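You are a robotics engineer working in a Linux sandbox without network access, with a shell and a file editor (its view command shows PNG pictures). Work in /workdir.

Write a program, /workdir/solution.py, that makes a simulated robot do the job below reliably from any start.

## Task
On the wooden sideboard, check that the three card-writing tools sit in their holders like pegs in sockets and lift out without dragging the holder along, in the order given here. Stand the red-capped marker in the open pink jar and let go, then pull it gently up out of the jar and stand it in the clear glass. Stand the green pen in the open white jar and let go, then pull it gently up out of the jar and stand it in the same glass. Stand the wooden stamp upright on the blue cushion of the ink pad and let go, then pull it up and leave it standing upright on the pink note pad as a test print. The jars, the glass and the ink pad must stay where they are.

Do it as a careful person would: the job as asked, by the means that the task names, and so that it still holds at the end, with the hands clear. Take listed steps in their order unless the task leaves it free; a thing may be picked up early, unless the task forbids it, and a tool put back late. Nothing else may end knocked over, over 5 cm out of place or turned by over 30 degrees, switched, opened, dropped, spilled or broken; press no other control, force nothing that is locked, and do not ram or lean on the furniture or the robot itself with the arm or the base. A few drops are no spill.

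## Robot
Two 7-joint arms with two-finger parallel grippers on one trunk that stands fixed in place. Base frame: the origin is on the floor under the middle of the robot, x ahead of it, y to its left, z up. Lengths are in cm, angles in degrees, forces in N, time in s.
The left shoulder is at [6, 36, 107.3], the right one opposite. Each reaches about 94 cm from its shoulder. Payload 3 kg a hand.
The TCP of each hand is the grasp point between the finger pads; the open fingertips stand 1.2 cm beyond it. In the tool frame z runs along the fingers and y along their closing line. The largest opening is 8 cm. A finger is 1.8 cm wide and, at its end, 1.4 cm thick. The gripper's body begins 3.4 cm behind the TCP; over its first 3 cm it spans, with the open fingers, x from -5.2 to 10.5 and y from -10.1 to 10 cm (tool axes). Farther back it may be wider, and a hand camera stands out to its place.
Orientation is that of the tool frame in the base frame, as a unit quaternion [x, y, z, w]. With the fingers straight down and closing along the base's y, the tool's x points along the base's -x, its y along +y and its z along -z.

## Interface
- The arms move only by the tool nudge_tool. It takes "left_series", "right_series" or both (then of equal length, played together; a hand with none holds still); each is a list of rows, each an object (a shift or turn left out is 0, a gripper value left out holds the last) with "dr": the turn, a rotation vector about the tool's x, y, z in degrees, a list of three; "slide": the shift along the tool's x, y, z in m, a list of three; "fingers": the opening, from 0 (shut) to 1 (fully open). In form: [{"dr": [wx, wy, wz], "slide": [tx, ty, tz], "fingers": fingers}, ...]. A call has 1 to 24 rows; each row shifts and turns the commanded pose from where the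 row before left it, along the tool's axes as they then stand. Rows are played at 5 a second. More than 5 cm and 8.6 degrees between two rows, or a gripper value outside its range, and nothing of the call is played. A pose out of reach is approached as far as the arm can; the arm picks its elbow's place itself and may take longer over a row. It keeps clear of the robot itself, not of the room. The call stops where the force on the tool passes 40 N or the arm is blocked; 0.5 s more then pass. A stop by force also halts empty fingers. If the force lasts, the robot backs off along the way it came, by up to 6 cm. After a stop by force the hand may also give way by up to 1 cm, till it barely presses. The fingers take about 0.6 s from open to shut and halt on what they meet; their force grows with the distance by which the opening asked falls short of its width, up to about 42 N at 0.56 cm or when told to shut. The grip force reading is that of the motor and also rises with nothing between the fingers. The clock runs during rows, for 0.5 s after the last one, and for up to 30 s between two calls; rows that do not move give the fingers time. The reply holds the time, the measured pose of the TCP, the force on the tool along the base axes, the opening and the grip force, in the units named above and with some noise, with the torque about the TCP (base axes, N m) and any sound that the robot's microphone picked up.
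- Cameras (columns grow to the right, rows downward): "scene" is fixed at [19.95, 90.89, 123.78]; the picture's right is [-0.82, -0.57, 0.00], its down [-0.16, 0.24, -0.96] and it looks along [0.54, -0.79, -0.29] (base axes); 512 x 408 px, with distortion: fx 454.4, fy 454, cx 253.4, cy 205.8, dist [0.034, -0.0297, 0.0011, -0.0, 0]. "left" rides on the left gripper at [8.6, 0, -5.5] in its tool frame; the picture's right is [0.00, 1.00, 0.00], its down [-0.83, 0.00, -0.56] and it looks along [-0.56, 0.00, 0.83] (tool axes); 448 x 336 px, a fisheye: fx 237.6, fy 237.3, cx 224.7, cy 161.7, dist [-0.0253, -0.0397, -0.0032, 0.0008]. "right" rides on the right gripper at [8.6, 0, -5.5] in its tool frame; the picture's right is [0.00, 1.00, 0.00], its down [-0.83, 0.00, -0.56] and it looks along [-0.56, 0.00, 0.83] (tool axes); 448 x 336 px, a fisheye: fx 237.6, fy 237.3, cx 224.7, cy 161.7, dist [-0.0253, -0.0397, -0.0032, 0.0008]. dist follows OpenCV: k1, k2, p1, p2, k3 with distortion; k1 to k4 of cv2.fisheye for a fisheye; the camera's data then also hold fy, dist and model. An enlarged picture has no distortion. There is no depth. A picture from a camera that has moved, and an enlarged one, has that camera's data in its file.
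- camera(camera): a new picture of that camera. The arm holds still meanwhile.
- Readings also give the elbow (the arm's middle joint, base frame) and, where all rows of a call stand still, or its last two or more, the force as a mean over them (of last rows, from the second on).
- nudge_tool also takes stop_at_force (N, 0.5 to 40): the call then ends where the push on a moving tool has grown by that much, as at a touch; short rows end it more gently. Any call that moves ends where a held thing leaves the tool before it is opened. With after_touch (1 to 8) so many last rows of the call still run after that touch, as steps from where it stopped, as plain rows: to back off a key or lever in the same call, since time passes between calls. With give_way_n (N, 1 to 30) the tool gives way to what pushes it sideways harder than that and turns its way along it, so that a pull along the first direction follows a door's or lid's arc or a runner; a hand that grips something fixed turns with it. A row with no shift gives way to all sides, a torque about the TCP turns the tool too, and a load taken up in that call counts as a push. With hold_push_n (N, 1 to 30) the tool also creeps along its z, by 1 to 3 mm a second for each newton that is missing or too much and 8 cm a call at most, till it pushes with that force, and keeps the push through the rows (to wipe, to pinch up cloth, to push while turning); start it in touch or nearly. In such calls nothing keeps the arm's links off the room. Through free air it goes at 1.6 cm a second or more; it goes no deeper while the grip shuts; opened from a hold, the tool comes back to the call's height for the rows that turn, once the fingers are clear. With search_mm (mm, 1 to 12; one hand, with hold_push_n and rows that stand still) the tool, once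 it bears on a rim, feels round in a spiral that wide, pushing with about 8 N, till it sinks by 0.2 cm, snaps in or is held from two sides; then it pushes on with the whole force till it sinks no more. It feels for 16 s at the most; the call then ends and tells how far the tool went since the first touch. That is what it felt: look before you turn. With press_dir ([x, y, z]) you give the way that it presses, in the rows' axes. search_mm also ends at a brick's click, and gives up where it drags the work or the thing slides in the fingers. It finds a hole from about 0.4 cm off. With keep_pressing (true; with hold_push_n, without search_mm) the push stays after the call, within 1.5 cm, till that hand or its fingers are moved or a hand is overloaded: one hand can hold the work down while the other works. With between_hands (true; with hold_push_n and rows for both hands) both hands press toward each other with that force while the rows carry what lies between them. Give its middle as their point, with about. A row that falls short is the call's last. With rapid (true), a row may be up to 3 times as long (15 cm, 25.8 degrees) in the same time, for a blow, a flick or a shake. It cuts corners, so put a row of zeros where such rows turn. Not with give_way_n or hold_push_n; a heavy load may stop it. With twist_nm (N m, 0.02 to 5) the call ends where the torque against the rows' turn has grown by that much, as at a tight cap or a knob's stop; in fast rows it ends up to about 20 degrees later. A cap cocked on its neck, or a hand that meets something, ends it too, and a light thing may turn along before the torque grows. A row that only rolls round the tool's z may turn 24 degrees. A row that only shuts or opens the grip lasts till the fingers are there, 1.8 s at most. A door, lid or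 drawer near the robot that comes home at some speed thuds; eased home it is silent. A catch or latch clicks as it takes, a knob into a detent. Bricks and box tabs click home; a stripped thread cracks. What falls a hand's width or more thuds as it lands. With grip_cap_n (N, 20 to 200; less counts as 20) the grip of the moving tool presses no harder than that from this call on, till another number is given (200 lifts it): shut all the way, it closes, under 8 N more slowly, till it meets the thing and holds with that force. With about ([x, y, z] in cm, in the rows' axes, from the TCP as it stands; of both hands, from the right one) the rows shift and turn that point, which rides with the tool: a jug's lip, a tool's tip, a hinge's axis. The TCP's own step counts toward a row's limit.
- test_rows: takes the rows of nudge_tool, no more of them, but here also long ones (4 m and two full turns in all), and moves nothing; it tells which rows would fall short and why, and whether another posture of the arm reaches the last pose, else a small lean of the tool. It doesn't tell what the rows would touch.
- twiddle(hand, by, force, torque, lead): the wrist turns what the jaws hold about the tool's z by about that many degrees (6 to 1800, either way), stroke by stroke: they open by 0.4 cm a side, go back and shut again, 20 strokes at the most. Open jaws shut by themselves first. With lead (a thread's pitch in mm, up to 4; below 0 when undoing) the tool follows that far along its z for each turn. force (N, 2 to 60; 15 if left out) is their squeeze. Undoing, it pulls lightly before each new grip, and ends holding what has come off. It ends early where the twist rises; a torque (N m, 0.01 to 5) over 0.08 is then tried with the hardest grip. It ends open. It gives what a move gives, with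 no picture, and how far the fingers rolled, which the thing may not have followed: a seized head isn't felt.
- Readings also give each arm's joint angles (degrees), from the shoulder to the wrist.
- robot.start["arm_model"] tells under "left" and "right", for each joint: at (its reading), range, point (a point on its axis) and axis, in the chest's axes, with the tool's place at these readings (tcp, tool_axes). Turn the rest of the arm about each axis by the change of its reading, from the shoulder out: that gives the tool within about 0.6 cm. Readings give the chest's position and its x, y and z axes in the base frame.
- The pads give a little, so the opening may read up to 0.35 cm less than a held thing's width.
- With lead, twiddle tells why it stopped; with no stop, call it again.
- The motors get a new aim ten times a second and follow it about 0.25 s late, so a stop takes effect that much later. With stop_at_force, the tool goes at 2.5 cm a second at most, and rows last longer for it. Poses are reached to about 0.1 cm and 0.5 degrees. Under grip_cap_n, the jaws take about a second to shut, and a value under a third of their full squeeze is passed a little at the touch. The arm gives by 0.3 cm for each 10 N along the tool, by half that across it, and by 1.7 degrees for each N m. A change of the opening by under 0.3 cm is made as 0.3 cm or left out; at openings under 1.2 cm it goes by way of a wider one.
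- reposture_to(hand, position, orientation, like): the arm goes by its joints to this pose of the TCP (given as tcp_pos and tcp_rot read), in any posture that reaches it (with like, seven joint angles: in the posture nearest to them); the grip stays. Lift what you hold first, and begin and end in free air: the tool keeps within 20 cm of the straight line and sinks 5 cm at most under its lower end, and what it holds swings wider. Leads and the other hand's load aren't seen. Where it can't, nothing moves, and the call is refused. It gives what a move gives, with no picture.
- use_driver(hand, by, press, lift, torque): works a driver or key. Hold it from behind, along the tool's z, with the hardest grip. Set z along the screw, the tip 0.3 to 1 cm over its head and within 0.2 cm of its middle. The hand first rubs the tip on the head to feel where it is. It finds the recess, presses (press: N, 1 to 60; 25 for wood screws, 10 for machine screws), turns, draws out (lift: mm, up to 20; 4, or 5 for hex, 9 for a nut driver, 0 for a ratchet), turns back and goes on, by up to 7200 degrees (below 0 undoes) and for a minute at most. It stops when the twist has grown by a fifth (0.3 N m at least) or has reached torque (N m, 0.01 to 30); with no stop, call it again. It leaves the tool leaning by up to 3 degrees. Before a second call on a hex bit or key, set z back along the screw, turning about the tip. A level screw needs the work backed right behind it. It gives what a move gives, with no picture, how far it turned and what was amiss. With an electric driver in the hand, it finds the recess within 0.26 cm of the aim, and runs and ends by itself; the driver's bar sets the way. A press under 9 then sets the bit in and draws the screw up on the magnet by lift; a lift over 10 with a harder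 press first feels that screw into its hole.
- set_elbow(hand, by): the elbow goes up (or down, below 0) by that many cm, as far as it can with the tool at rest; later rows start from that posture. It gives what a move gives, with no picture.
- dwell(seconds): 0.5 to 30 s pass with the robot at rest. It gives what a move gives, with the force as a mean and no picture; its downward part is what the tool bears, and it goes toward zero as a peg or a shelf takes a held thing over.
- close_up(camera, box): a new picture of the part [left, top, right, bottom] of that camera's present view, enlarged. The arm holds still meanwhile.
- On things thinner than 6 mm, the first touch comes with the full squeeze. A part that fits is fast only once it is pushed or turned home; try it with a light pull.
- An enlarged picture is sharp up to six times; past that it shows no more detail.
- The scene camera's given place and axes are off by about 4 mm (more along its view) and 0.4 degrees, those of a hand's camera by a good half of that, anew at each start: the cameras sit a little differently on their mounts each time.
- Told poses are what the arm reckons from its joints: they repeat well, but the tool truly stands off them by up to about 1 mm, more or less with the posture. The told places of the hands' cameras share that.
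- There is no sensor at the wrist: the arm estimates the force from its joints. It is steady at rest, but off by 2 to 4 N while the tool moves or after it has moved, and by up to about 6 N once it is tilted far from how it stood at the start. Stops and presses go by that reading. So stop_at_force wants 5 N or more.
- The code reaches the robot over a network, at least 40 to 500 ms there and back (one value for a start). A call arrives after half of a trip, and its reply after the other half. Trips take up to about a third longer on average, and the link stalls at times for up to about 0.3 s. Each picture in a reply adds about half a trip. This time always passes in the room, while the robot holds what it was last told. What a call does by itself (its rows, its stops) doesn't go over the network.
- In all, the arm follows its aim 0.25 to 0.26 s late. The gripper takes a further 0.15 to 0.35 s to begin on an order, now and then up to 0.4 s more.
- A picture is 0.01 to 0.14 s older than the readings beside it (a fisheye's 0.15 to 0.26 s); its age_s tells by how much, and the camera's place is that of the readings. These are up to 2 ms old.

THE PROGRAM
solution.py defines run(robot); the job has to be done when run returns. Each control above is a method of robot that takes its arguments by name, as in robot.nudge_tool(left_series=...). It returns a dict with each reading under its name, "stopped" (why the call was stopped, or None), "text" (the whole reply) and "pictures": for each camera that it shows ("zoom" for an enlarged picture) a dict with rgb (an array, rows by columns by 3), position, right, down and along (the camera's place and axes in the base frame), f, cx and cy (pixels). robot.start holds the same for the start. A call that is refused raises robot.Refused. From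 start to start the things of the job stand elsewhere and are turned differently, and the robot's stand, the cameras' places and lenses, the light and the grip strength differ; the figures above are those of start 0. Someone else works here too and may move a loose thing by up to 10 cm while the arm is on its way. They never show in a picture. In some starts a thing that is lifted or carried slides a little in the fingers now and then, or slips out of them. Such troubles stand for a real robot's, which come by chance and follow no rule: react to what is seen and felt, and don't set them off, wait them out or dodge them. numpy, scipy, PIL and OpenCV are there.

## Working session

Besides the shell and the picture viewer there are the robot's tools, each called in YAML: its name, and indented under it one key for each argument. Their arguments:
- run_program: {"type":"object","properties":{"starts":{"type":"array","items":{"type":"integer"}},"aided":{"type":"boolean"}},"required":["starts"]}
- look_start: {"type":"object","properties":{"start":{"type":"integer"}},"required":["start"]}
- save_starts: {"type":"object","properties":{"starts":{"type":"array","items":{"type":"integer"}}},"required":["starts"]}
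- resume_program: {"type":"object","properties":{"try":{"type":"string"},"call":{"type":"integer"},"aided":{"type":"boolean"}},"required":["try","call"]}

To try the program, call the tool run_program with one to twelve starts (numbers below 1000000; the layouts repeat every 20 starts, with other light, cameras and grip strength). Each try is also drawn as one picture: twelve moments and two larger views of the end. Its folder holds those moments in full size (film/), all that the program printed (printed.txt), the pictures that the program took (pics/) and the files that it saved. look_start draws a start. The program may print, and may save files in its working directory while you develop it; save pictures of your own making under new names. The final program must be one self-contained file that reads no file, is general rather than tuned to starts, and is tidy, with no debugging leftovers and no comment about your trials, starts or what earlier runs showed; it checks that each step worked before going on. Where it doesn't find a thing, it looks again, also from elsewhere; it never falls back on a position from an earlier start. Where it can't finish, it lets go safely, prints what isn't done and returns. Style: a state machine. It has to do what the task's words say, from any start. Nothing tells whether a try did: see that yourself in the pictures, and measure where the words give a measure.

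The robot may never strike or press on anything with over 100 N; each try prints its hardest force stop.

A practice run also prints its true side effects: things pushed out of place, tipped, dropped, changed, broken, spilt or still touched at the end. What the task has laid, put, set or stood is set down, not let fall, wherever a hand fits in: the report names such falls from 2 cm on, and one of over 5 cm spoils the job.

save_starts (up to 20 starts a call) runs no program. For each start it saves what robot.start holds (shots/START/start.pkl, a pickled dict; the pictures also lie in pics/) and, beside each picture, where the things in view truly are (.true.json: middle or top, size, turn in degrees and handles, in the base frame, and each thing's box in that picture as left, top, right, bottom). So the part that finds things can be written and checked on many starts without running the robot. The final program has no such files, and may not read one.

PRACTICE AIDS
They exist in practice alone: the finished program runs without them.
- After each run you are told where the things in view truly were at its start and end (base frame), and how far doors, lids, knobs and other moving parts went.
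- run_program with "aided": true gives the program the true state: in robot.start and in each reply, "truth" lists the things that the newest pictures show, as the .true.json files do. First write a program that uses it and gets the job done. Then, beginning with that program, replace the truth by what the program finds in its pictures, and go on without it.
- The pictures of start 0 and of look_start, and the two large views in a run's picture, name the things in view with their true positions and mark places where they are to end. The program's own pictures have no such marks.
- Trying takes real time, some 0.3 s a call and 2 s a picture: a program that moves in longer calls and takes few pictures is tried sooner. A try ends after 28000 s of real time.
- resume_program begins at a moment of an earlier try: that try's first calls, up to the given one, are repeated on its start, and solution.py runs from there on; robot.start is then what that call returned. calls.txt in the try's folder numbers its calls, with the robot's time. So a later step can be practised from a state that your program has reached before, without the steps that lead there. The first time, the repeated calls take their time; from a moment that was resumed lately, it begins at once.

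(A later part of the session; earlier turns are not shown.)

```bash
cd /workdir && cat src/9_job.py
```

```text
# ----------------------------------------------------------------------------------- the job

STEPS = (("marker", "pink jar"), ("marker", "glass"), ("pen", "white jar"), ("pen", "glass"),
         ("stamp", "ink pad"), ("stamp", "note pad"))
HOMES = dict(STEPS)      # where each tool ends
PATIENCE = 30            # how often one step may be begun or planned anew
TOUCH = 5.0              # N: the push that tells that a tool has come down,
GENTLE = 7.0             # and the most that the hand may meet on its way in or out


class State(enum.Enum):
    """Each state is handled by the method of Job with its name, which returns the next state."""
    SURVEY = "survey"
    CHOOSE = "choose"
    APPROACH = "approach"
    GRASP = "grasp"
    LIFT = "lift"
    INSPECT = "inspect"
    CARRY = "carry"
    SET_DOWN = "set_down"
    LET_GO = "let_go"
    CHECK = "check"
    RECOVER = "recover"
    REVIEW = "review"
    ABANDON = "abandon"
    FINISH = "finish"
    DONE = "done"


class Job:
    def __init__(self, robot):
        self.rig = Rig(robot)
        self.lookout = Lookout(self.rig)
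        self.world = self.lookout.world
        self.done, self.given_up = set(), set()
        self.effort = collections.Counter()
        self.step = STEPS[0]
        self.reviewed = False
        self.pick = self.place = self.seats = None
        self.source = None       # the holder that the tool is taken from
        self.failed_picks = []
        self.sequel = State.CHOOSE      # where to go on once an empty hand has recovered

    def run(self):
        state = State.SURVEY
        while state is not State.DONE:
            try:
                state = getattr(self, state.value)()
            except Setback as setback:
                print(f"{state.value}: {setback}")
                state = self.after(state, setback)

    def after(self, state, setback):
        self.effort[self.step] += 3
        self.sequel = State.CHECK if state is State.LET_GO else State.CHOOSE
        if isinstance(setback, Missing):
            self.given_up |= {tool for tool, holder in STEPS if setback.name in (tool, holder)}
        if self.effort[self.step] <= 2 * PATIENCE and state is not State.FINISH:
            return State.RECOVER
        return {State.ABANDON: State.FINISH, State.FINISH: State.DONE}.get(state, State.ABANDON)

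    def open_steps(self):
        return [step for step in STEPS if step not in self.done]

    def seats_in(self, tool, holder):
        return cup_seats(self.world, self.rig.arms, tool, holder) if holder in CUPS else pad_seats(self.world, holder)

    def make_sure(self, holder):
        """Finds the holder, and the tools that were put away in it, unless their poses are sure."""
        put_away = [tool for tool in STICKS if HOMES[tool] == holder and (tool, holder) in self.done]
        for name in [holder] + put_away:
            if name not in self.lookout.proof and name not in self.given_up:
                self.lookout.find(name)

    def survey(self):
        self.lookout.survey()
        return State.CHOOSE

    def choose(self):
        """Takes the next open step, looks at its holder and its tool, and plans the pick."""
        rig, world = self.rig, self.world
        if self.effort[self.step] > PATIENCE:
            self.given_up.add(self.step[0])
        steps = [step for step in self.open_steps() if step[0] not in self.given_up]
        if not steps:
            return State.FINISH if self.reviewed else State.REVIEW
        if self.step != steps[0]:
            self.step, self.failed_picks = steps[0], []
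            self.lookout.proof.pop(self.step[1], None)
        self.effort[self.step] += 1
        tool, holder = self.step
        self.make_sure(holder)
        if tool not in self.lookout.proof:
            self.lookout.find(tool)

        def extra_cost(pick):
            failures = sum(apart(pick.track[0], failed)[1] < 20 for failed in self.failed_picks)
            return 0.5 * (pick.grip.arm is not rig.active) + 1.5 * failures

        self.pick = best_pick(rig.arms, world, tool, self.seats_in(tool, holder), extra_cost)
        if self.pick is None:
            seats = spare_seats(world, rig.arms, tool, world.poses[holder])
            self.pick = best_pick(rig.arms, world, tool, seats, extra_cost)
        if self.pick is None:
            raise Setback(f"there is no way to take the {tool}")
        return State.APPROACH

    def approach(self):
        """Brings the open hand before the tool and takes a last look."""
        rig, world, pick = self.rig, self.world, self.pick
        arm, tool = pick.grip.arm, pick.grip.name
        rig.take_turn(arm, world)
        rig.set_fingers(arm, pick.opening)
        planned = world.poses[tool]
        rig.travel(arm, world, [pick.joints[1]])
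        view = self.lookout.picture(arm.name)
        self.lookout.follow(view, set(world.poses) - {tool})
        if not self.lookout.confirm(tool, view):
            print(f"The {tool} isn't where it was.")
            return State.CHOOSE
        correction = world.poses[tool] @ inverse(planned)
        pick.track = correction @ pick.track
        pick.track[0] = shifted(pick.track[0], Z * world.sunk(pick.track[0], pick.opening))
        if world.hand_gap(pick.track[[0, 2]], pick.opening, [tool]).min() < TIGHTEST / 2:
            return State.CHOOSE
        return State.GRASP

    def grasp(self):
        rig, pick = self.rig, self.pick
        arm, tool = pick.grip.arm, pick.grip.name
        self.failed_picks.append(pick.track[0])
        rig.reach(arm, pick.track[1:3], 1.0, GENTLE)
        if rig.glide(arm, pick.track[:1], 0.3, GENTLE):
            if apart(rig.tool(arm), pick.track[0])[0] > 0.4:
                raise Setback(f"the hand met something on its way to the {tool}")
            rig.glide(arm, [shifted(rig.tool(arm), SKIM * Z)])
        rig.set_fingers(arm, pick.grip.handle.width - BITE, 6)
        if abs(rig.opening(arm) - pick.grip.handle.width) > 0.45:
            raise Setback(f"the fingers closed to {rig.opening(arm):.1f} cm, which isn't the {tool}")
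        rig.load, self.source = pick.grip, self.world.inside[tool]
        self.lookout.forget(tool)
        return State.LIFT

    def lift(self):
        """Pulls the tool gently up into free air."""
        self.rig.reach(self.rig.load.arm, self.pick.track[3:], 0.5, GENTLE)
        self.failed_picks.pop()
        return State.INSPECT

    def inspect(self):
        """Sees that the tool has come along, and that its holder has not."""
        world, tool, source = self.world, self.step[0], self.source
        before = world.poses.get(source)
        views = self.lookout.watch(MODELS)
        if before is not None:
            if not self.lookout.in_place(source, views):
                self.lookout.find(source)
            shift = apart(world.poses[source], before)[0]
            verdict = "stayed in its place" if shift < 1.5 else f"stands {shift:.0f} cm from where it was"
            print(f"The {tool} lifted out, and the {source} {verdict}.")
        return State.CARRY

    def carry(self):
        """Brings the tool over its holder, and again if the holder has moved or the tool has slid."""
        rig, world, load = self.rig, self.world, self.rig.load
        tool, holder = self.step
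        self.effort[self.step] += 1
        if self.effort[self.step] > 2 * PATIENCE:
            return State.ABANDON
        self.place = None
        if self.effort[self.step] <= PATIENCE and tool not in self.given_up:
            self.make_sure(holder)
            self.seats = self.seats_in(tool, holder)
            self.place = best_place(world, load, self.seats)
        if self.place is None:
            self.seats = spare_seats(world, rig.arms, tool, world.poses.get(holder, rig.tool(load.arm)))
            self.place = best_place(world, load, self.seats)
        if self.place is None:
            raise Setback(f"there is no place for the {tool}")
        rig.travel(load.arm, world, [self.place.joints])
        hand, before = load.hand, dict(world.poses)
        self.lookout.watch(MODELS)
        if apart(inverse(load.hand), inverse(hand))[0] > 1.0:
            return State.CARRY
        if self.seats.holder:
            if holder not in self.lookout.proof:
                return State.CARRY
            shift = origin(world.poses[holder]) - origin(before[holder])
            self.place.seat, self.place.hover = shifted(self.place.seat, shift), shifted(self.place.hover, shift)
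        return State.SET_DOWN

    def set_down(self):
        """Lowers the tool till it bears on the floor of its holder."""
        rig, load, place = self.rig, self.rig.load, self.place
        tool, holder = self.step[0], self.seats.holder
        seat, hover = place.seat @ load.hand, place.hover @ load.hand
        down = unit(origin(seat) - origin(hover))
        rig.reach(load.arm, [hover], 1.0, GENTLE)
        touched = rig.glide(load.arm, [shifted(seat, -0.8 * down)], 0.5, GENTLE)
        touched = touched or rig.glide(load.arm, [shifted(seat, 2.4 * down)], 0.1, TOUCH)
        short = (origin(seat) - origin(rig.tool(load.arm))) @ down
        self.lookout.watch([holder], in_free_air=False)
        if not touched or short > 1.5 or (holder and holder not in self.lookout.proof):
            rig.reach(load.arm, [hover], 0.5, GENTLE)
            raise Setback(f"the {tool} didn't come to rest where it should")
        rig.glide(load.arm, [shifted(rig.tool(load.arm), -0.1 * down)])
        return State.LET_GO

    def let_go(self):
        rig, load = self.rig, self.rig.load
        hand = rig.tool(load.arm)
        rig.set_fingers(load.arm, load.handle.opening(), 8)
        rig.load = None
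        self.lookout.note(load.name, Sighting(load.pose(hand), self.seats.holder))
        rig.reach(load.arm, [backed_off(load.arm, hand, distance) for distance in (3, STAND_OFF)], 0.6, GENTLE)
        return State.CHECK

    def check(self):
        """The step is done if the tool is seen to stand in its holder by itself."""
        tool, holder = self.step
        self.lookout.find(tool)
        if self.world.inside[tool] == holder:
            self.done.add(self.step)
            print(f"The {tool} stands {'in' if holder in CUPS else 'on'} the {holder}.")
        return State.CHOOSE

    def recover(self):
        """Gets the hand into free air after a setback, and has things looked at anew."""
        rig, load, arm = self.rig, self.rig.load, self.rig.active
        for name in self.step:
            self.lookout.proof.pop(name, None)
        if arm is None:
            return State.SURVEY
        hand = rig.tool(arm)
        if load and rig.holds(load):
            lowest = (carry_balls(hand, load.balls())[:, 2] - self.world.board.height).min()
            rig.glide(arm, [eased(arm, shifted(hand, Z * max(12 - lowest, 0.5)), 12 - lowest)], 0.5, 2 * GENTLE)
            self.lookout.watch(MODELS)
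            return State.CARRY
        if load:
            rig.load = None
            under = origin(load.pose(hand)) * [1, 1, 0] + Z * self.world.board.height
            self.lookout.note(load.name, Sighting(pose(under) @ MODELS[load.name].restings[0]))
        if self.pick and rig.opening(arm) < self.pick.grip.handle.opening(0.5):
            rig.set_fingers(arm, min(self.pick.opening, self.pick.grip.handle.opening(1.0)))
        if self.world.hand_gap(hand, rig.opening(arm)) < 3:
            rig.glide(arm, [backed_off(arm, hand, STAND_OFF)], 0.6, 2 * GENTLE)
        return self.sequel

    def review(self):
        """Looks once more that the tools put away earlier are still in their places."""
        self.reviewed = True
        for tool in STICKS:
            if (tool, HOMES[tool]) in self.done:
                self.lookout.find(tool)
                if self.world.inside[tool] != HOMES[tool]:
                    self.done.remove((tool, HOMES[tool]))
        return State.CHOOSE

    def abandon(self):
        """Lowers what a hand still holds onto the nearest free part of the top, and lets it go."""
        rig, world, load = self.rig, self.world, self.rig.load
        if load:
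            hand = rig.tool(load.arm)
            spots = world.board.spots(2.0)
            ways = spots - origin(load.pose(hand))
            way = ways[np.argmin(norm(ways) + 10 * np.maximum(10 - free_room(world, spots), 0))]
            rig.glide(load.arm, [shifted(hand, way * [1, 1, 0])], 1.0, GENTLE)
            rig.glide(load.arm, [shifted(rig.tool(load.arm), way * Z)], 0.3, TOUCH)
            rig.set_fingers(load.arm, load.handle.opening(), 8)
            rig.load = None
            rig.glide(load.arm, [backed_off(load.arm, rig.tool(load.arm), STAND_OFF)], 0.6, GENTLE)
        return State.FINISH

    def finish(self):
        for tool, holder in self.open_steps():
            print(f"Not done: the {tool} into or onto the {holder}.")
        for arm in self.rig.arms:
            self.rig.park(arm, self.world)
        return State.DONE


def run(robot):
    Job(robot).run()
```

```bash
cd /workdir && cat > dev/mont.py <<'E'
import sys, cv2, numpy as np
run, out = sys.argv[1], sys.argv[2]
names = sys.argv[3:]
ims=[]
for n in names:
    im=cv2.imread(f'runs/{run}/pics/{n}.png')
    im=cv2.resize(im,(448,336))
    cv2.putText(im,n,(5,20),0,0.6,(0,255,255),2)
    ims.append(im)
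while len(ims)%4: ims.append(np.zeros_like(ims[0]))
cv2.imwrite(out,np.vstack([np.hstack(ims[i:i+4]) for i in range(0,len(ims),4)]))
E
python3 dev/mont.py 021_start213 /tmp/m1.png 135_right 138_right 140_right 146_right 152_right 155_right 161_right 171_right 173_right 177_right 181_right 188_right
python3 dev/mont.py 021_start213 /tmp/m2.png 198_right 204_right 206_right 211_right 213_right 216_right 219_right 223_right 227_right 231_right 236_right 240_right; grep -n "" runs/021_start213/calls.txt | sed -n 1,5p; cat runs/021_start213/pics/204_right.json
```

```text
1:1 24.3 s reposture_to
2:2 26.7 s reposture_to
3:3 28.7 s reposture_to
4:4 31.4 s reposture_to
5:5 31.9 s camera
{"position": [76.89, -43.24, 105.66], "right": [0.0008, 1.0, 0.004], "down": [0.5271, -0.0038, 0.8498], "along": [0.8498, 0.0014, -0.5271], "f": 237.6, "cx": 224.7, "cy": 161.7, "fy": 237.3, "dist": [-0.0253, -0.0397, -0.0032, 0.0008], "model": "fisheye", "age_s": 0.192}
```

View /tmp/m1.png

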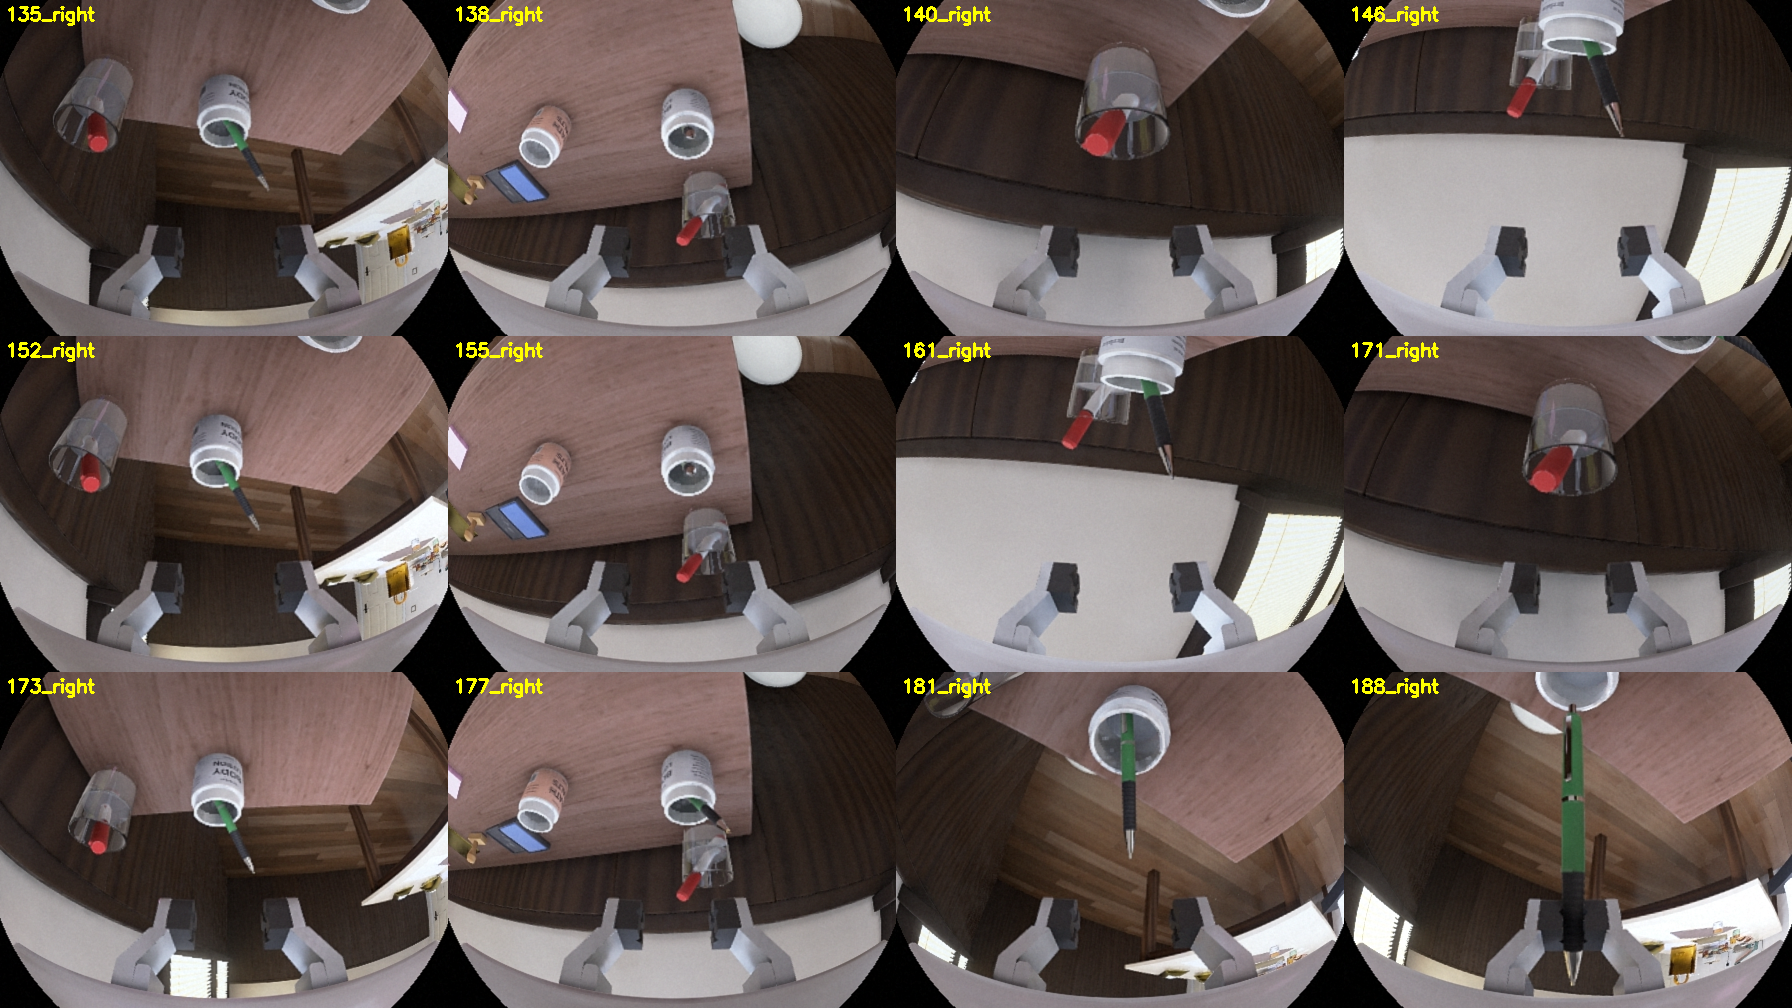

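View /tmp/m2.png

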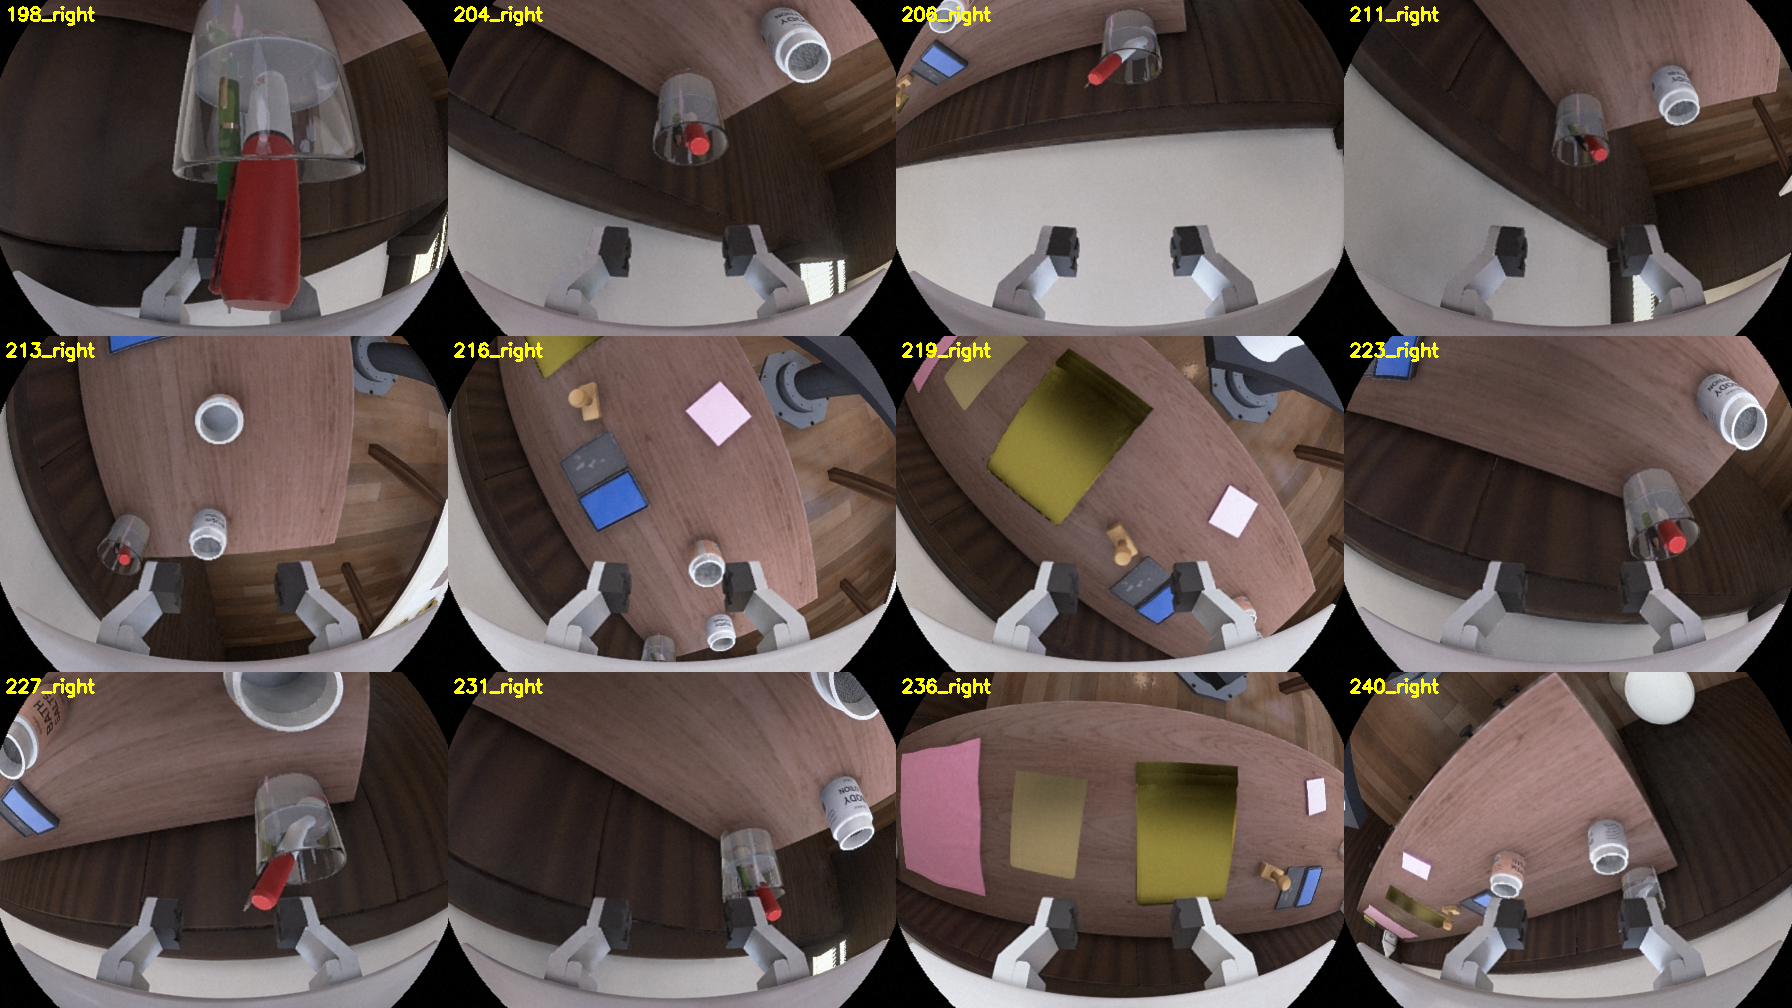

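run_program:
  starts: [200,201,202,203,204,205,206,207,208,209]

```text
start 200: the program ran to its end; ended at 448 s after 226 calls; force stops 0; side effects: none; picture: runs/022_start200/film.png
truly, at the start (base frame, cm): marker pen middle [56.0, 34.7, 82.9], turned 101.0 degrees; empty salts jar middle [88.8, 19.4, 85.4], turned 93.0 degrees; water glass middle [92.8, 32.9, 86.6], turned -20.0 degrees; pen middle [67.7, 31.7, 82.5], turned 33.0 degrees; empty lotion jar middle [80.1, 50.7, 85.4], turned 22.0 degrees; rubber stamp middle [64.1, 16.4, 85.8], turned -149.0 degrees; ink pad top [75.1, -4.9, 83.4], turned -18.0 degrees; sticky notes middle [61.6, 3.8, 82.5], turned 100.0 degrees; ink pad middle [76.2, -1.5, 82.8], turned -18.0 degrees; narrow bubble mailer middle [75.4, -22.0, 82.3]
truly, at the end (base frame, cm): marker pen middle [91.6, 32.6, 89.2], turned 170.0 degrees; empty salts jar middle [88.8, 19.4, 85.4], turned 94.0 degrees; water glass middle [92.8, 32.9, 86.6], turned -20.0 degrees; pen middle [94.4, 32.9, 89.0], turned 134.0 degrees; empty lotion jar middle [80.0, 50.7, 85.4], turned 22.0 degrees; rubber stamp middle [61.4, 3.5, 86.8], turned 11.0 degrees; ink pad top [75.1, -5.0, 83.4], turned -18.0 degrees; sticky notes middle [61.6, 3.8, 82.5], turned 100.0 degrees; ink pad middle [76.2, -1.5, 82.8], turned -18.0 degrees
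truly, parts that move: top left sideboard drawer slides from 0 (shut) to 328 (open) mm: 0 at the start, 0 to 0 on the way, 0 at the end; middle left sideboard drawer slides from 0 (shut) to 328 (open) mm: 0 at the start, 0 to 0 on the way, 0 at the end
grasp: the fingers closed to 1.0 cm, which isn't the marker
The marker stands in the pink jar.
The marker lifted out, and the pink jar stayed in its place.
The marker stands in the glass.
The pen stands in the white jar.
The pen lifted out, and the white jar stayed in its place.
The pen stands in the glass.
The stamp stands on the ink pad.
The stamp lifted out, and the ink pad stayed in its place.
The stamp stands on the note pad.

start 201: the program ran to its end; ended at 446 s after 227 calls; force stops 0; side effects: none; picture: runs/022_start201/film.png
truly, at the start (base frame, cm): marker pen middle [65.8, 32.5, 82.9], turned 68.0 degrees; empty salts jar middle [74.6, 37.5, 85.4], turned -151.0 degrees; water glass middle [91.3, 23.2, 86.6], turned -132.0 degrees; pen middle [65.2, 49.5, 82.5], turned 145.0 degrees; empty lotion jar middle [86.2, 49.0, 85.4], turned 136.0 degrees; rubber stamp middle [72.3, -2.0, 85.8], turned 176.0 degrees; ink pad top [77.2, 11.4, 83.4], turned 99.0 degrees; sticky notes middle [59.0, 17.9, 82.5], turned -86.0 degrees; ink pad middle [73.6, 10.8, 82.8], turned 99.0 degrees
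truly, at the end (base frame, cm): marker pen middle [90.4, 23.9, 89.2], turned -29.0 degrees; empty salts jar middle [74.6, 37.5, 85.4], turned -150.0 degrees; water glass middle [91.3, 23.2, 86.6], turned -132.0 degrees; pen middle [88.8, 22.6, 89.6], turned 134.0 degrees; empty lotion jar middle [86.2, 49.0, 85.4], turned 136.0 degrees; rubber stamp middle [58.7, 18.2, 86.8], turned -174.0 degrees; ink pad top [77.2, 11.3, 83.4], turned 99.0 degrees; sticky notes middle [59.0, 17.9, 82.5], turned -86.0 degrees; ink pad middle [73.7, 10.8, 82.8], turned 99.0 degrees
truly, parts that move: top left sideboard drawer slides from 0 (shut) to 328 (open) mm: 0 at the start, 0 to 0 on the way, 0 at the end; middle left sideboard drawer slides from 0 (shut) to 328 (open) mm: 0 at the start, 0 to 0 on the way, 0 at the end
The marker stands in the pink jar.
The marker lifted out, and the pink jar stayed in its place.
The marker stands in the glass.
The pen stands in the white jar.
The pen lifted out, and the white jar stayed in its place.
The pen stands in the glass.
lift: the left hand ended 3.0 cm and 0 degrees short (stopped in row 13 (left hand): the held thing left the tool; the commanded pose is now the measured one)
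lift: the left hand ended 4.3 cm and 0 degrees short (stopped in row 10 (left hand): the held thing left the tool; the commanded pose is now the measured one)
The stamp stands on the ink pad.
The stamp lifted out, and the ink pad stayed in its place.
The stamp stands on the note pad.

start 202: the program ran to its end; ended at 487 s after 227 calls; force stops 0; side effects: none; picture: runs/022_start202/film.png
truly, at the start (base frame, cm): marker pen middle [66.3, 30.3, 82.9], turned 13.0 degrees; empty salts jar middle [74.3, 21.6, 85.4], turned 104.0 degrees; water glass middle [92.6, 37.7, 86.6], turned 179.0 degrees; pen middle [65.5, 44.8, 82.5], turned -163.0 degrees; empty lotion jar middle [90.2, 49.2, 85.4], turned -50.0 degrees; rubber stamp middle [55.7, -6.2, 85.8], turned 172.0 degrees; ink pad top [88.6, 6.3, 83.4], turned 164.0 degrees; sticky notes middle [58.9, 15.8, 82.5], turned -54.0 degrees; ink pad middle [87.6, 2.8, 82.8], turned 164.0 degrees; narrow bubble mailer middle [75.4, -27.0, 82.3]
truly, at the end (base frame, cm): marker pen middle [91.4, 37.2, 89.1], turned 29.0 degrees; empty salts jar middle [74.3, 21.6, 85.4], turned 104.0 degrees; water glass middle [92.6, 37.7, 86.6], turned 179.0 degrees; pen middle [94.0, 36.5, 89.3], turned 11.0 degrees; empty lotion jar middle [90.2, 49.2, 85.4], turned -51.0 degrees; rubber stamp middle [58.8, 15.8, 86.8], turned -144.0 degrees; ink pad top [88.6, 6.3, 83.4], turned 164.0 degrees; sticky notes middle [58.9, 15.8, 82.5], turned -54.0 degrees; ink pad middle [87.6, 2.8, 82.8], turned 164.0 degrees
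truly, parts that move: top left sideboard drawer slides from 0 (shut) to 328 (open) mm: 0 at the start, 0 to 0 on the way, 0 at the end; middle left sideboard drawer slides from 0 (shut) to 328 (open) mm: 0 at the start, 0 to 0 on the way, 0 at the end; sideboard door turns from 0 (shut) to 108 (open) degrees: 0 at the start, 0 to 0 on the way, 0 at the end
The marker isn't where it was.
The marker stands in the pink jar.
The marker lifted out, and the pink jar stayed in its place.
The marker stands in the glass.
lift: the left hand ended 4.8 cm and 0 degrees short (stopped in row 9 (left hand): the held thing left the tool; the commanded pose is now the measured one)
The pen stands in the white jar.
The pen lifted out, and the white jar stayed in its place.
The pen stands in the glass.
The stamp stands on the ink pad.
The stamp lifted out, and the ink pad stayed in its place.
The stamp stands on the note pad.

start 203: the program ran to its end; ended at 443 s after 226 calls; force stops 0; side effects: none; picture: runs/022_start203/film.png
truly, at the start (base frame, cm): marker pen middle [64.3, 16.5, 82.9], turned 105.0 degrees; empty salts jar middle [76.3, 14.0, 85.4], turned 16.0 degrees; water glass middle [75.7, 29.6, 86.6], turned 51.0 degrees; pen middle [59.7, 35.9, 82.5], turned -131.0 degrees; empty lotion jar middle [79.9, 41.5, 85.4], turned 49.0 degrees; rubber stamp middle [55.8, -25.1, 85.8], turned -12.0 degrees; ink pad top [83.3, 0.0, 83.4], turned -77.0 degrees; sticky notes middle [67.0, -0.1, 82.5], turned 148.0 degrees; ink pad middle [86.8, 0.8, 82.8], turned -77.0 degrees; narrow bubble mailer middle [75.4, -22.0, 82.3]
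truly, at the end (base frame, cm): marker pen middle [74.4, 29.4, 89.2], turned -149.0 degrees; empty salts jar middle [76.2, 14.0, 85.4], turned 16.0 degrees; water glass middle [75.7, 29.6, 86.6], turned 51.0 degrees; pen middle [77.0, 30.6, 88.9], turned -100.0 degrees; empty lotion jar middle [79.8, 41.5, 85.4], turned 50.0 degrees; rubber stamp middle [67.0, -0.1, 86.8], turned -128.0 degrees; ink pad top [83.3, -0.1, 83.4], turned -77.0 degrees; sticky notes middle [67.0, -0.1, 82.5], turned 148.0 degrees; ink pad middle [86.8, 0.7, 82.8], turned -77.0 degrees
truly, parts that move: top left sideboard drawer slides from 0 (shut) to 328 (open) mm: 0 at the start, 0 to 0 on the way, 0 at the end; middle left sideboard drawer slides from 0 (shut) to 328 (open) mm: 0 at the start, 0 to 0 on the way, 0 at the end; top middle sideboard drawer slides from 0 (shut) to 328 (open) mm: 0 at the start, 0 to 0 on the way, 0 at the end
The marker stands in the pink jar.
The marker lifted out, and the pink jar stayed in its place.
The marker stands in the glass.
The pen stands in the white jar.
The pen lifted out, and the white jar stayed in its place.
The pen stands in the glass.
carry: the right arm was stopped on its way (stopped (right hand): the held thing left the tool; the commanded pose is now the measured one)
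The stamp stands on the ink pad.
The stamp lifted out, and the ink pad stayed in its place.
The stamp stands on the note pad.

start 204: the program ran to its end; ended at 474 s after 244 calls; force stops 0; side effects: none; picture: runs/022_start204/film.png
truly, at the start (base frame, cm): marker pen middle [56.4, 8.4, 82.9], turned 75.0 degrees; empty salts jar middle [77.4, 28.1, 85.4], turned -114.0 degrees; water glass middle [60.5, 24.8, 86.6], turned 5.0 degrees; pen middle [73.2, 45.0, 82.5], turned 16.0 degrees; empty lotion jar middle [82.5, 12.7, 85.4], turned -16.0 degrees; rubber stamp middle [55.5, -16.6, 85.8], turned -179.0 degrees; ink pad top [87.8, -6.1, 83.4], turned 15.0 degrees; sticky notes middle [62.2, -4.7, 82.5], turned -86.0 degrees; ink pad middle [86.9, -2.6, 82.8], turned 15.0 degrees; narrow bubble mailer middle [75.4, -27.0, 82.3]
truly, at the end (base frame, cm): marker pen middle [60.3, 23.5, 89.1], turned 86.0 degrees; empty salts jar middle [77.4, 28.1, 85.4], turned -114.0 degrees; water glass middle [60.5, 24.8, 86.6], turned 5.0 degrees; pen middle [61.0, 24.4, 89.8], turned -155.0 degrees; empty lotion jar middle [82.6, 12.8, 85.4], turned -16.0 degrees; rubber stamp middle [61.9, -4.8, 86.8], turned 4.0 degrees; ink pad top [87.9, -6.1, 83.4], turned 15.0 degrees; sticky notes middle [62.2, -4.7, 82.5], turned -86.0 degrees; ink pad middle [87.0, -2.6, 82.8], turned 15.0 degrees
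truly, parts that move: top left sideboard drawer slides from 0 (shut) to 328 (open) mm: 0 at the start, 0 to 0 on the way, 0 at the end; sideboard door turns from 0 (shut) to 108 (open) degrees: 0 at the start, 0 to 0 on the way, 0 at the end
The marker stands in the pink jar.
The marker lifted out, and the pink jar stayed in its place.
The marker stands in the glass.
lift: the left hand ended 0.1 cm and 0 degrees short (stopped in row 19 (left hand): the held thing left the tool; the commanded pose is now the measured one)
grasp: the fingers closed to 0.0 cm, which isn't the pen
The pen stands in the white jar.
The pen isn't where it was.
The pen lifted out, and the white jar stayed in its place.
The pen stands in the glass.
The stamp stands on the ink pad.
The stamp lifted out, and the ink pad stayed in its place.
The stamp stands on the note pad.

start 205: the program ran to its end; ended at 417 s after 197 calls; force stops 0; side effects: none; picture: runs/022_start205/film.png
truly, at the start (base frame, cm): marker pen middle [64.6, 15.3, 82.9], turned 107.0 degrees; empty salts jar middle [93.6, 9.3, 85.4], turned -95.0 degrees; water glass middle [76.9, 41.8, 86.6], turned -16.0 degrees; pen middle [56.6, 20.1, 82.5], turned -74.0 degrees; empty lotion jar middle [79.6, 20.3, 85.4], turned 109.0 degrees; rubber stamp middle [67.6, -12.6, 85.8], turned -65.0 degrees; ink pad top [82.3, 5.5, 83.4], turned -180.0 degrees; sticky notes middle [60.7, -0.5, 82.5], turned 143.0 degrees; ink pad middle [82.3, 1.9, 82.8], turned -180.0 degrees; narrow bubble mailer middle [75.4, -27.0, 82.3]
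truly, at the end (base frame, cm): marker pen middle [76.5, 40.6, 89.1], turned -88.0 degrees; empty salts jar middle [93.6, 9.4, 85.4], turned -94.0 degrees; water glass middle [76.9, 41.8, 86.6], turned -16.0 degrees; pen middle [78.7, 40.3, 89.4], turned 78.0 degrees; empty lotion jar middle [79.5, 20.3, 85.4], turned 110.0 degrees; rubber stamp middle [60.4, -0.4, 86.8], turned -127.0 degrees; ink pad top [82.3, 5.5, 83.4], turned -180.0 degrees; sticky notes middle [60.7, -0.5, 82.5], turned 143.0 degrees; ink pad middle [82.3, 1.9, 82.8], turned -180.0 degrees
truly, parts that move: top left sideboard drawer slides from 0 (shut) to 328 (open) mm: 0 at the start, 0 to 0 on the way, 0 at the end
The marker stands in the pink jar.
The marker lifted out, and the pink jar stayed in its place.
The marker stands in the glass.
The pen stands in the white jar.
The pen lifted out, and the white jar stayed in its place.
The pen stands in the glass.
The stamp stands on the ink pad.
The stamp lifted out, and the ink pad stayed in its place.
The stamp stands on the note pad.

start 206: the program ran to its end; ended at 486 s after 261 calls; force stops 0; side effects: none; picture: runs/022_start206/film.png
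truly, at the start (base frame, cm): marker pen middle [60.2, 33.1, 82.9], turned -75.0 degrees; empty salts jar middle [94.3, 36.5, 85.4], turned -58.0 degrees; water glass middle [91.7, 17.5, 86.6], turned 166.0 degrees; pen middle [74.1, 47.1, 82.5], turned 139.0 degrees; empty lotion jar middle [87.3, 27.1, 85.4], turned 6.0 degrees; rubber stamp middle [77.3, -9.9, 85.8], turned 103.0 degrees; ink pad top [90.1, 0.0, 83.4], turned -80.0 degrees; sticky notes middle [73.4, 15.2, 82.5], turned 135.0 degrees; ink pad middle [93.7, 0.6, 82.8], turned -80.0 degrees
truly, at the end (base frame, cm): marker pen middle [92.8, 16.8, 89.2], turned -52.0 degrees; empty salts jar middle [94.3, 36.4, 85.4], turned -58.0 degrees; water glass middle [91.7, 17.5, 86.6], turned 166.0 degrees; pen middle [91.6, 19.4, 89.0], turned -141.0 degrees; empty lotion jar middle [87.3, 27.1, 85.4], turned 6.0 degrees; rubber stamp middle [73.4, 15.3, 86.8], turned -44.0 degrees; ink pad top [90.1, -0.1, 83.4], turned -80.0 degrees; sticky notes middle [73.4, 15.2, 82.5], turned 135.0 degrees; ink pad middle [93.6, 0.5, 82.8], turned -80.0 degrees
truly, parts that move: top left sideboard drawer slides from 0 (shut) to 328 (open) mm: 0 at the start, 0 to 0 on the way, 0 at the end; top middle sideboard drawer slides from 0 (shut) to 328 (open) mm: 0 at the start, 0 to 0 on the way, 0 at the end
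The marker stands in the pink jar.
The marker lifted out, and the pink jar stayed in its place.
The marker stands in the glass.
The pen stands in the white jar.
The pen lifted out, and the white jar stayed in its place.
The pen stands in the glass.
The stamp stands on the ink pad.
The stamp lifted out, and the ink pad stayed in its place.
carry: the left arm was stopped on its way (stopped (left hand): the held thing left the tool; the commanded pose is now the measured one)
The stamp isn't where it was.
The stamp stands on the note pad.

start 207: the program ran to its end; ended at 482 s after 220 calls; force stops 0; side effects: none; picture: runs/022_start207/film.png
truly, at the start (base frame, cm): marker pen middle [57.6, 12.9, 82.9], turned 96.0 degrees; empty salts jar middle [65.0, 12.9, 85.4], turned -18.0 degrees; water glass middle [85.4, 39.3, 86.6], turned 55.0 degrees; pen middle [56.6, 41.6, 82.5], turned -84.0 degrees; empty lotion jar middle [70.9, 43.7, 85.4], turned 99.0 degrees; rubber stamp middle [56.2, -35.8, 85.8], turned -8.0 degrees; ink pad top [78.8, -1.6, 83.4], turned 76.0 degrees; sticky notes middle [56.5, -9.1, 82.5], turned -107.0 degrees; ink pad middle [75.3, -0.7, 82.8], turned 76.0 degrees; narrow bubble mailer middle [75.4, -27.0, 82.3]
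truly, at the end (base frame, cm): marker pen middle [86.4, 38.5, 89.2], turned -59.0 degrees; empty salts jar middle [65.0, 12.9, 85.4], turned -18.0 degrees; water glass middle [85.4, 39.3, 86.6], turned 55.0 degrees; pen middle [85.0, 37.7, 89.1], turned 125.0 degrees; empty lotion jar middle [70.8, 43.5, 85.4], turned 100.0 degrees; rubber stamp middle [56.4, -9.2, 86.8], turned 73.0 degrees; ink pad top [78.8, -1.7, 83.4], turned 76.0 degrees; sticky notes middle [56.5, -9.1, 82.5], turned -107.0 degrees; ink pad middle [75.3, -0.8, 82.8], turned 76.0 degrees
truly, parts that move: top left sideboard drawer slides from 0 (shut) to 328 (open) mm: 0 at the start, 0 to 0 on the way, 0 at the end; middle left sideboard drawer slides from 0 (shut) to 328 (open) mm: 0 at the start, 0 to 0 on the way, 0 at the end; top middle sideboard drawer slides from 0 (shut) to 328 (open) mm: 0 at the start, 0 to 0 on the way, 0 at the end
The marker stands in the pink jar.
The marker lifted out, and the pink jar stayed in its place.
carry: the left arm was stopped on its way (stopped (left hand): the held thing left the tool; the commanded pose is now the measured one)
The marker stands in the glass.
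The pen stands in the white jar.
The pen lifted out, and the white jar stayed in its place.
The pen stands in the glass.
The stamp stands on the ink pad.
The stamp lifted out, and the ink pad stayed in its place.
The stamp stands on the note pad.

start 208: the program ran to its end; ended at 378 s after 204 calls; force stops 0; side effects: none; picture: runs/022_start208/film.png
truly, at the start (base frame, cm): marker pen middle [54.4, 28.7, 82.9], turned 92.0 degrees; empty salts jar middle [83.0, 48.3, 85.4], turned -5.0 degrees; water glass middle [87.8, 21.1, 86.6], turned 96.0 degrees; pen middle [59.5, 43.5, 82.5], turned 32.0 degrees; empty lotion jar middle [76.8, 35.5, 85.4], turned -5.0 degrees; rubber stamp middle [57.2, 3.2, 85.8], turned 122.0 degrees; ink pad top [78.5, -4.4, 83.4], turned -46.0 degrees; sticky notes middle [76.1, 24.1, 82.5], turned -103.0 degrees; ink pad middle [81.1, -1.9, 82.8], turned -46.0 degrees
truly, at the end (base frame, cm): marker pen middle [87.7, 20.0, 89.2], turned -84.0 degrees; empty salts jar middle [82.9, 48.2, 85.4], turned -5.0 degrees; water glass middle [87.8, 21.1, 86.6], turned 96.0 degrees; pen middle [87.8, 22.9, 89.0], turned -44.0 degrees; empty lotion jar middle [76.7, 35.5, 85.4], turned -4.0 degrees; rubber stamp middle [75.8, 23.8, 86.8], turned -14.0 degrees; ink pad top [78.6, -4.5, 83.4], turned -46.0 degrees; sticky notes middle [76.1, 24.1, 82.5], turned -103.0 degrees; ink pad middle [81.1, -2.0, 82.8], turned -46.0 degrees
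truly, parts that move: top left sideboard drawer slides from 0 (shut) to 328 (open) mm: 0 at the start, 0 to 0 on the way, 0 at the end
The marker stands in the pink jar.
The marker lifted out, and the pink jar stayed in its place.
The marker stands in the glass.
The pen stands in the white jar.
The pen lifted out, and the white jar stayed in its place.
The pen stands in the glass.
The stamp stands on the ink pad.
The stamp lifted out, and the ink pad stayed in its place.
The stamp stands on the note pad.

start 209: the program ran to its end; ended at 454 s after 213 calls; force stops 0; side effects: none; picture: runs/022_start209/film.png
truly, at the start (base frame, cm): marker pen middle [57.7, 29.9, 82.9], turned -118.0 degrees; empty salts jar middle [66.4, 25.8, 85.4], turned -174.0 degrees; water glass middle [82.6, 26.3, 86.6], turned 79.0 degrees; pen middle [79.6, 52.7, 82.5], turned -51.0 degrees; empty lotion jar middle [66.8, 44.4, 85.4], turned -120.0 degrees; rubber stamp middle [77.2, -6.0, 85.8], turned 15.0 degrees; ink pad top [83.0, 12.3, 83.4], turned -121.0 degrees; sticky notes middle [60.3, 4.4, 82.5], turned -162.0 degrees; ink pad middle [86.1, 10.4, 82.8], turned -121.0 degrees; narrow bubble mailer middle [75.4, -22.0, 82.3]
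truly, at the end (base frame, cm): marker pen middle [82.6, 27.3, 89.2], turned 81.0 degrees; empty salts jar middle [66.4, 25.8, 85.4], turned -174.0 degrees; water glass middle [82.6, 26.3, 86.6], turned 79.0 degrees; pen middle [82.5, 24.2, 89.1], turned -143.0 degrees; empty lotion jar middle [66.7, 44.4, 85.4], turned -120.0 degrees; rubber stamp middle [60.2, 4.3, 86.8], turned -160.0 degrees; ink pad top [83.0, 12.3, 83.4], turned -121.0 degrees; sticky notes middle [60.3, 4.4, 82.5], turned -162.0 degrees; ink pad middle [86.1, 10.4, 82.8], turned -121.0 degrees
truly, parts that move: top left sideboard drawer slides from 0 (shut) to 328 (open) mm: 0 at the start, 0 to 0 on the way, 0 at the end; middle left sideboard drawer slides from 0 (shut) to 328 (open) mm: 0 at the start, 0 to 0 on the way, 0 at the end
The marker stands in the pink jar.
The marker lifted out, and the pink jar stayed in its place.
The marker stands in the glass.
grasp: the fingers closed to 0.0 cm, which isn't the pen
The pen stands in the white jar.
The pen lifted out, and the white jar stayed in its place.
The pen stands in the glass.
The stamp stands on the ink pad.
The stamp lifted out, and the ink pad stayed in its place.
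The stamp stands on the note pad.
```

```bash
cd /workdir && grep -n "BITE" solution.py; cat src/7_rig.py; cat dev/inc; ls runs/022_start201
```

```text
657:BITE = 0.85          # how much narrower than a tool the fingers are told to close
1423:        return self.opening(grip.arm) > grip.handle.width - BITE + 0.2
1737:        rig.set_fingers(arm, pick.grip.handle.width - BITE, 6)
# --------------------------------------------------------------------------------- the robot


class Setback(Exception):
    """A move didn't go as planned."""


class Refusal(Setback):
    """The robot wouldn't make a move."""


class Missing(Setback):
    """A thing is nowhere to be seen."""

    def __init__(self, name):
        super().__init__(f"the {name} is nowhere to be seen")
        self.name = name


class Rig:
    """Moves the arms and takes pictures, and keeps the latest readings."""

    def __init__(self, robot):
        self.robot = robot
        self.readings = dict(robot.start)
        self.arms = [Arm(name, robot.start) for name in ("left", "right")]
        self.active = None
        self.load = None         # the Grip on the tool that is in a hand
        self.camera_errors = dict.fromkeys(robot.start["pictures"], np.zeros(3))
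        for arm in self.arms:
            view = self.view(robot.start["pictures"], arm.name)
            self.camera_errors[arm.name] = mount_error(view, self.tool(arm), self.opening(arm))

    def call(self, control, **arguments):
        try:
            reply = getattr(self.robot, control)(**arguments)
        except self.robot.Refused as refusal:
            raise Refusal(f"{control} was refused: {refusal}") from refusal
        self.readings.update(reply)
        return reply

    def tool(self, arm):
        turned = Rotation.from_quat(self.readings[f"{arm.name}_tcp_rot"]).as_matrix()
        return pose(self.readings[f"{arm.name}_tcp_pos"], turned)

    def joints(self, arm):
        return np.array(self.readings[f"{arm.name}_joint angles"], float)

    def opening(self, arm):
        return self.readings[f"{arm.name}_grip_width"]

    def other(self, arm):
        return self.arms[arm is self.arms[0]]

    def balls(self, arm):
        return np.vstack([arm.balls(self.joints(arm)), carry_balls(self.tool(arm), hand_balls(self.opening(arm)))])

    def rival(self, arm):
        """Balls that roughly fill out the other arm."""
        other = self.other(arm)
        return np.vstack([other.balls(self.joints(other)), carry_balls(self.tool(other), HAND_ROUGHLY)])

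    def view(self, pictures, camera):
        mounts = {arm.name: self.tool(arm) for arm in self.arms}
        correction = mounts.get(camera, pose())[:3, :3] @ self.camera_errors[camera]
        return View(pictures[camera], np.vstack([self.balls(arm) for arm in self.arms]), correction)

    def photo(self, camera):
        return self.view(self.call("camera", camera=camera)["pictures"], camera)

    def glide(self, arm, goals, pace=1.5, guard=None):
        """Moves the hand along straight lines, by pace in each row. Returns why it stopped short, or None."""
        poses = [self.tool(arm)]
        for goal in goals:
            distance, angle = apart(poses[-1], goal)
            count = int(np.ceil(max(distance / pace, angle / min(6, 4 * pace), 0.5)))
            poses += list(blend(poses[-1], goal, np.arange(1, count + 1) / count))
        steps = inverse(np.array(poses[:-1])) @ np.array(poses[1:])
        rows = [{"slide": (origin(step) / 100).tolist(), "dr": rotation_vector(step[:3, :3]).tolist()}
                for step in steps]
        for first in range(0, len(rows), 24):
            options = {f"{arm.name}_series": rows[first:first + 24], **({"stop_at_force": guard} if guard else {})}
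            stopped = self.call("nudge_tool", **options)["stopped"]
            if stopped:
                return stopped
        return None

    def reach(self, arm, goals, pace=1.5, guard=None):
        """As glide, but the hand has to arrive."""
        stopped = self.glide(arm, goals, pace, guard)
        if not stopped and apart(self.tool(arm), goals[-1])[0] > 0.2:
            stopped = self.glide(arm, goals[-1:], pace, guard)
        distance, angle = apart(self.tool(arm), goals[-1])
        if stopped or distance > 0.5 or angle > 2.5:
            raise Setback(f"the {arm.name} hand ended {distance:.1f} cm and {angle:.0f} degrees short ({stopped})")

    def swing(self, arm, postures):
        """Moves the arm by its joints through the postures; where that is refused, by rows along the same way."""
        for goal in postures:
            start = self.joints(arm)
            count = int(np.ceil((np.abs(goal - start) / [50, 40, 50, 50, 60, 60, 110]).max()))
            for joints in np.linspace(start, goal, count + 1)[1:]:
                way = arm.chain(np.linspace(self.joints(arm), joints, 5)[1:])[0]
                turned = Rotation.from_matrix(way[-1, :3, :3]).as_quat()
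                try:
                    stopped = self.call("reposture_to", hand=arm.name, position=origin(way[-1]).tolist(),
                                        orientation=turned.tolist(), like=joints.tolist())["stopped"]
                except Refusal:
                    stopped = self.glide(arm, way, 2.0)
                if stopped:
                    raise Setback(f"the {arm.name} arm was stopped on its way ({stopped})")

    def load_balls(self, arm):
        return self.load.balls() if self.load and self.load.arm is arm else None

    def travel(self, arm, world, postures):
        """Takes the arm to the first of the postures that it has a free way to."""
        for posture in postures:
            way = route(arm, world, self.joints(arm), posture, self.opening(arm), self.load_balls(arm), self.rival(arm))
            if way:
                return self.swing(arm, way)
        raise Setback(f"the {arm.name} arm has no free way")

    def park(self, arm, world):
        posture = rest_posture(arm, world.board, np.array(self.robot.start["pictures"]["scene"]["position"]))
        if np.abs(posture - self.joints(arm)).max() > 10:
            self.travel(arm, world, [posture])

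    def take_turn(self, arm, world):
        """Makes room for this arm to work."""
        if self.active is not arm:
            self.park(self.other(arm), world)
            self.active = arm

    def set_fingers(self, arm, opening, rows=4):
        self.call("nudge_tool", **{f"{arm.name}_series": [{"fingers": min(1.0, opening / 8)}] * rows})

    def holds(self, grip):
        """Whether something keeps the fingers from closing as far as they were told for this grip."""
        return self.opening(grip.arm) > grip.handle.width - BITE + 0.2


#!/bin/sh
# inc run before after : log round each setback
grep -v "note \(glass\|pink\|white\|ink\|note\).*blur [0-9]" /workdir/runs/$1/log.txt | sed 's/stopped in row/row/; s/; the commanded.*//; s/ in None//; s/  */ /g; s/ cpu.*//' | cut -c1-165 | grep -B${2:-8} -A${3:-8} "SETBACK"
calls.txt
film
film.png
pics
printed.txt
solution.py
```

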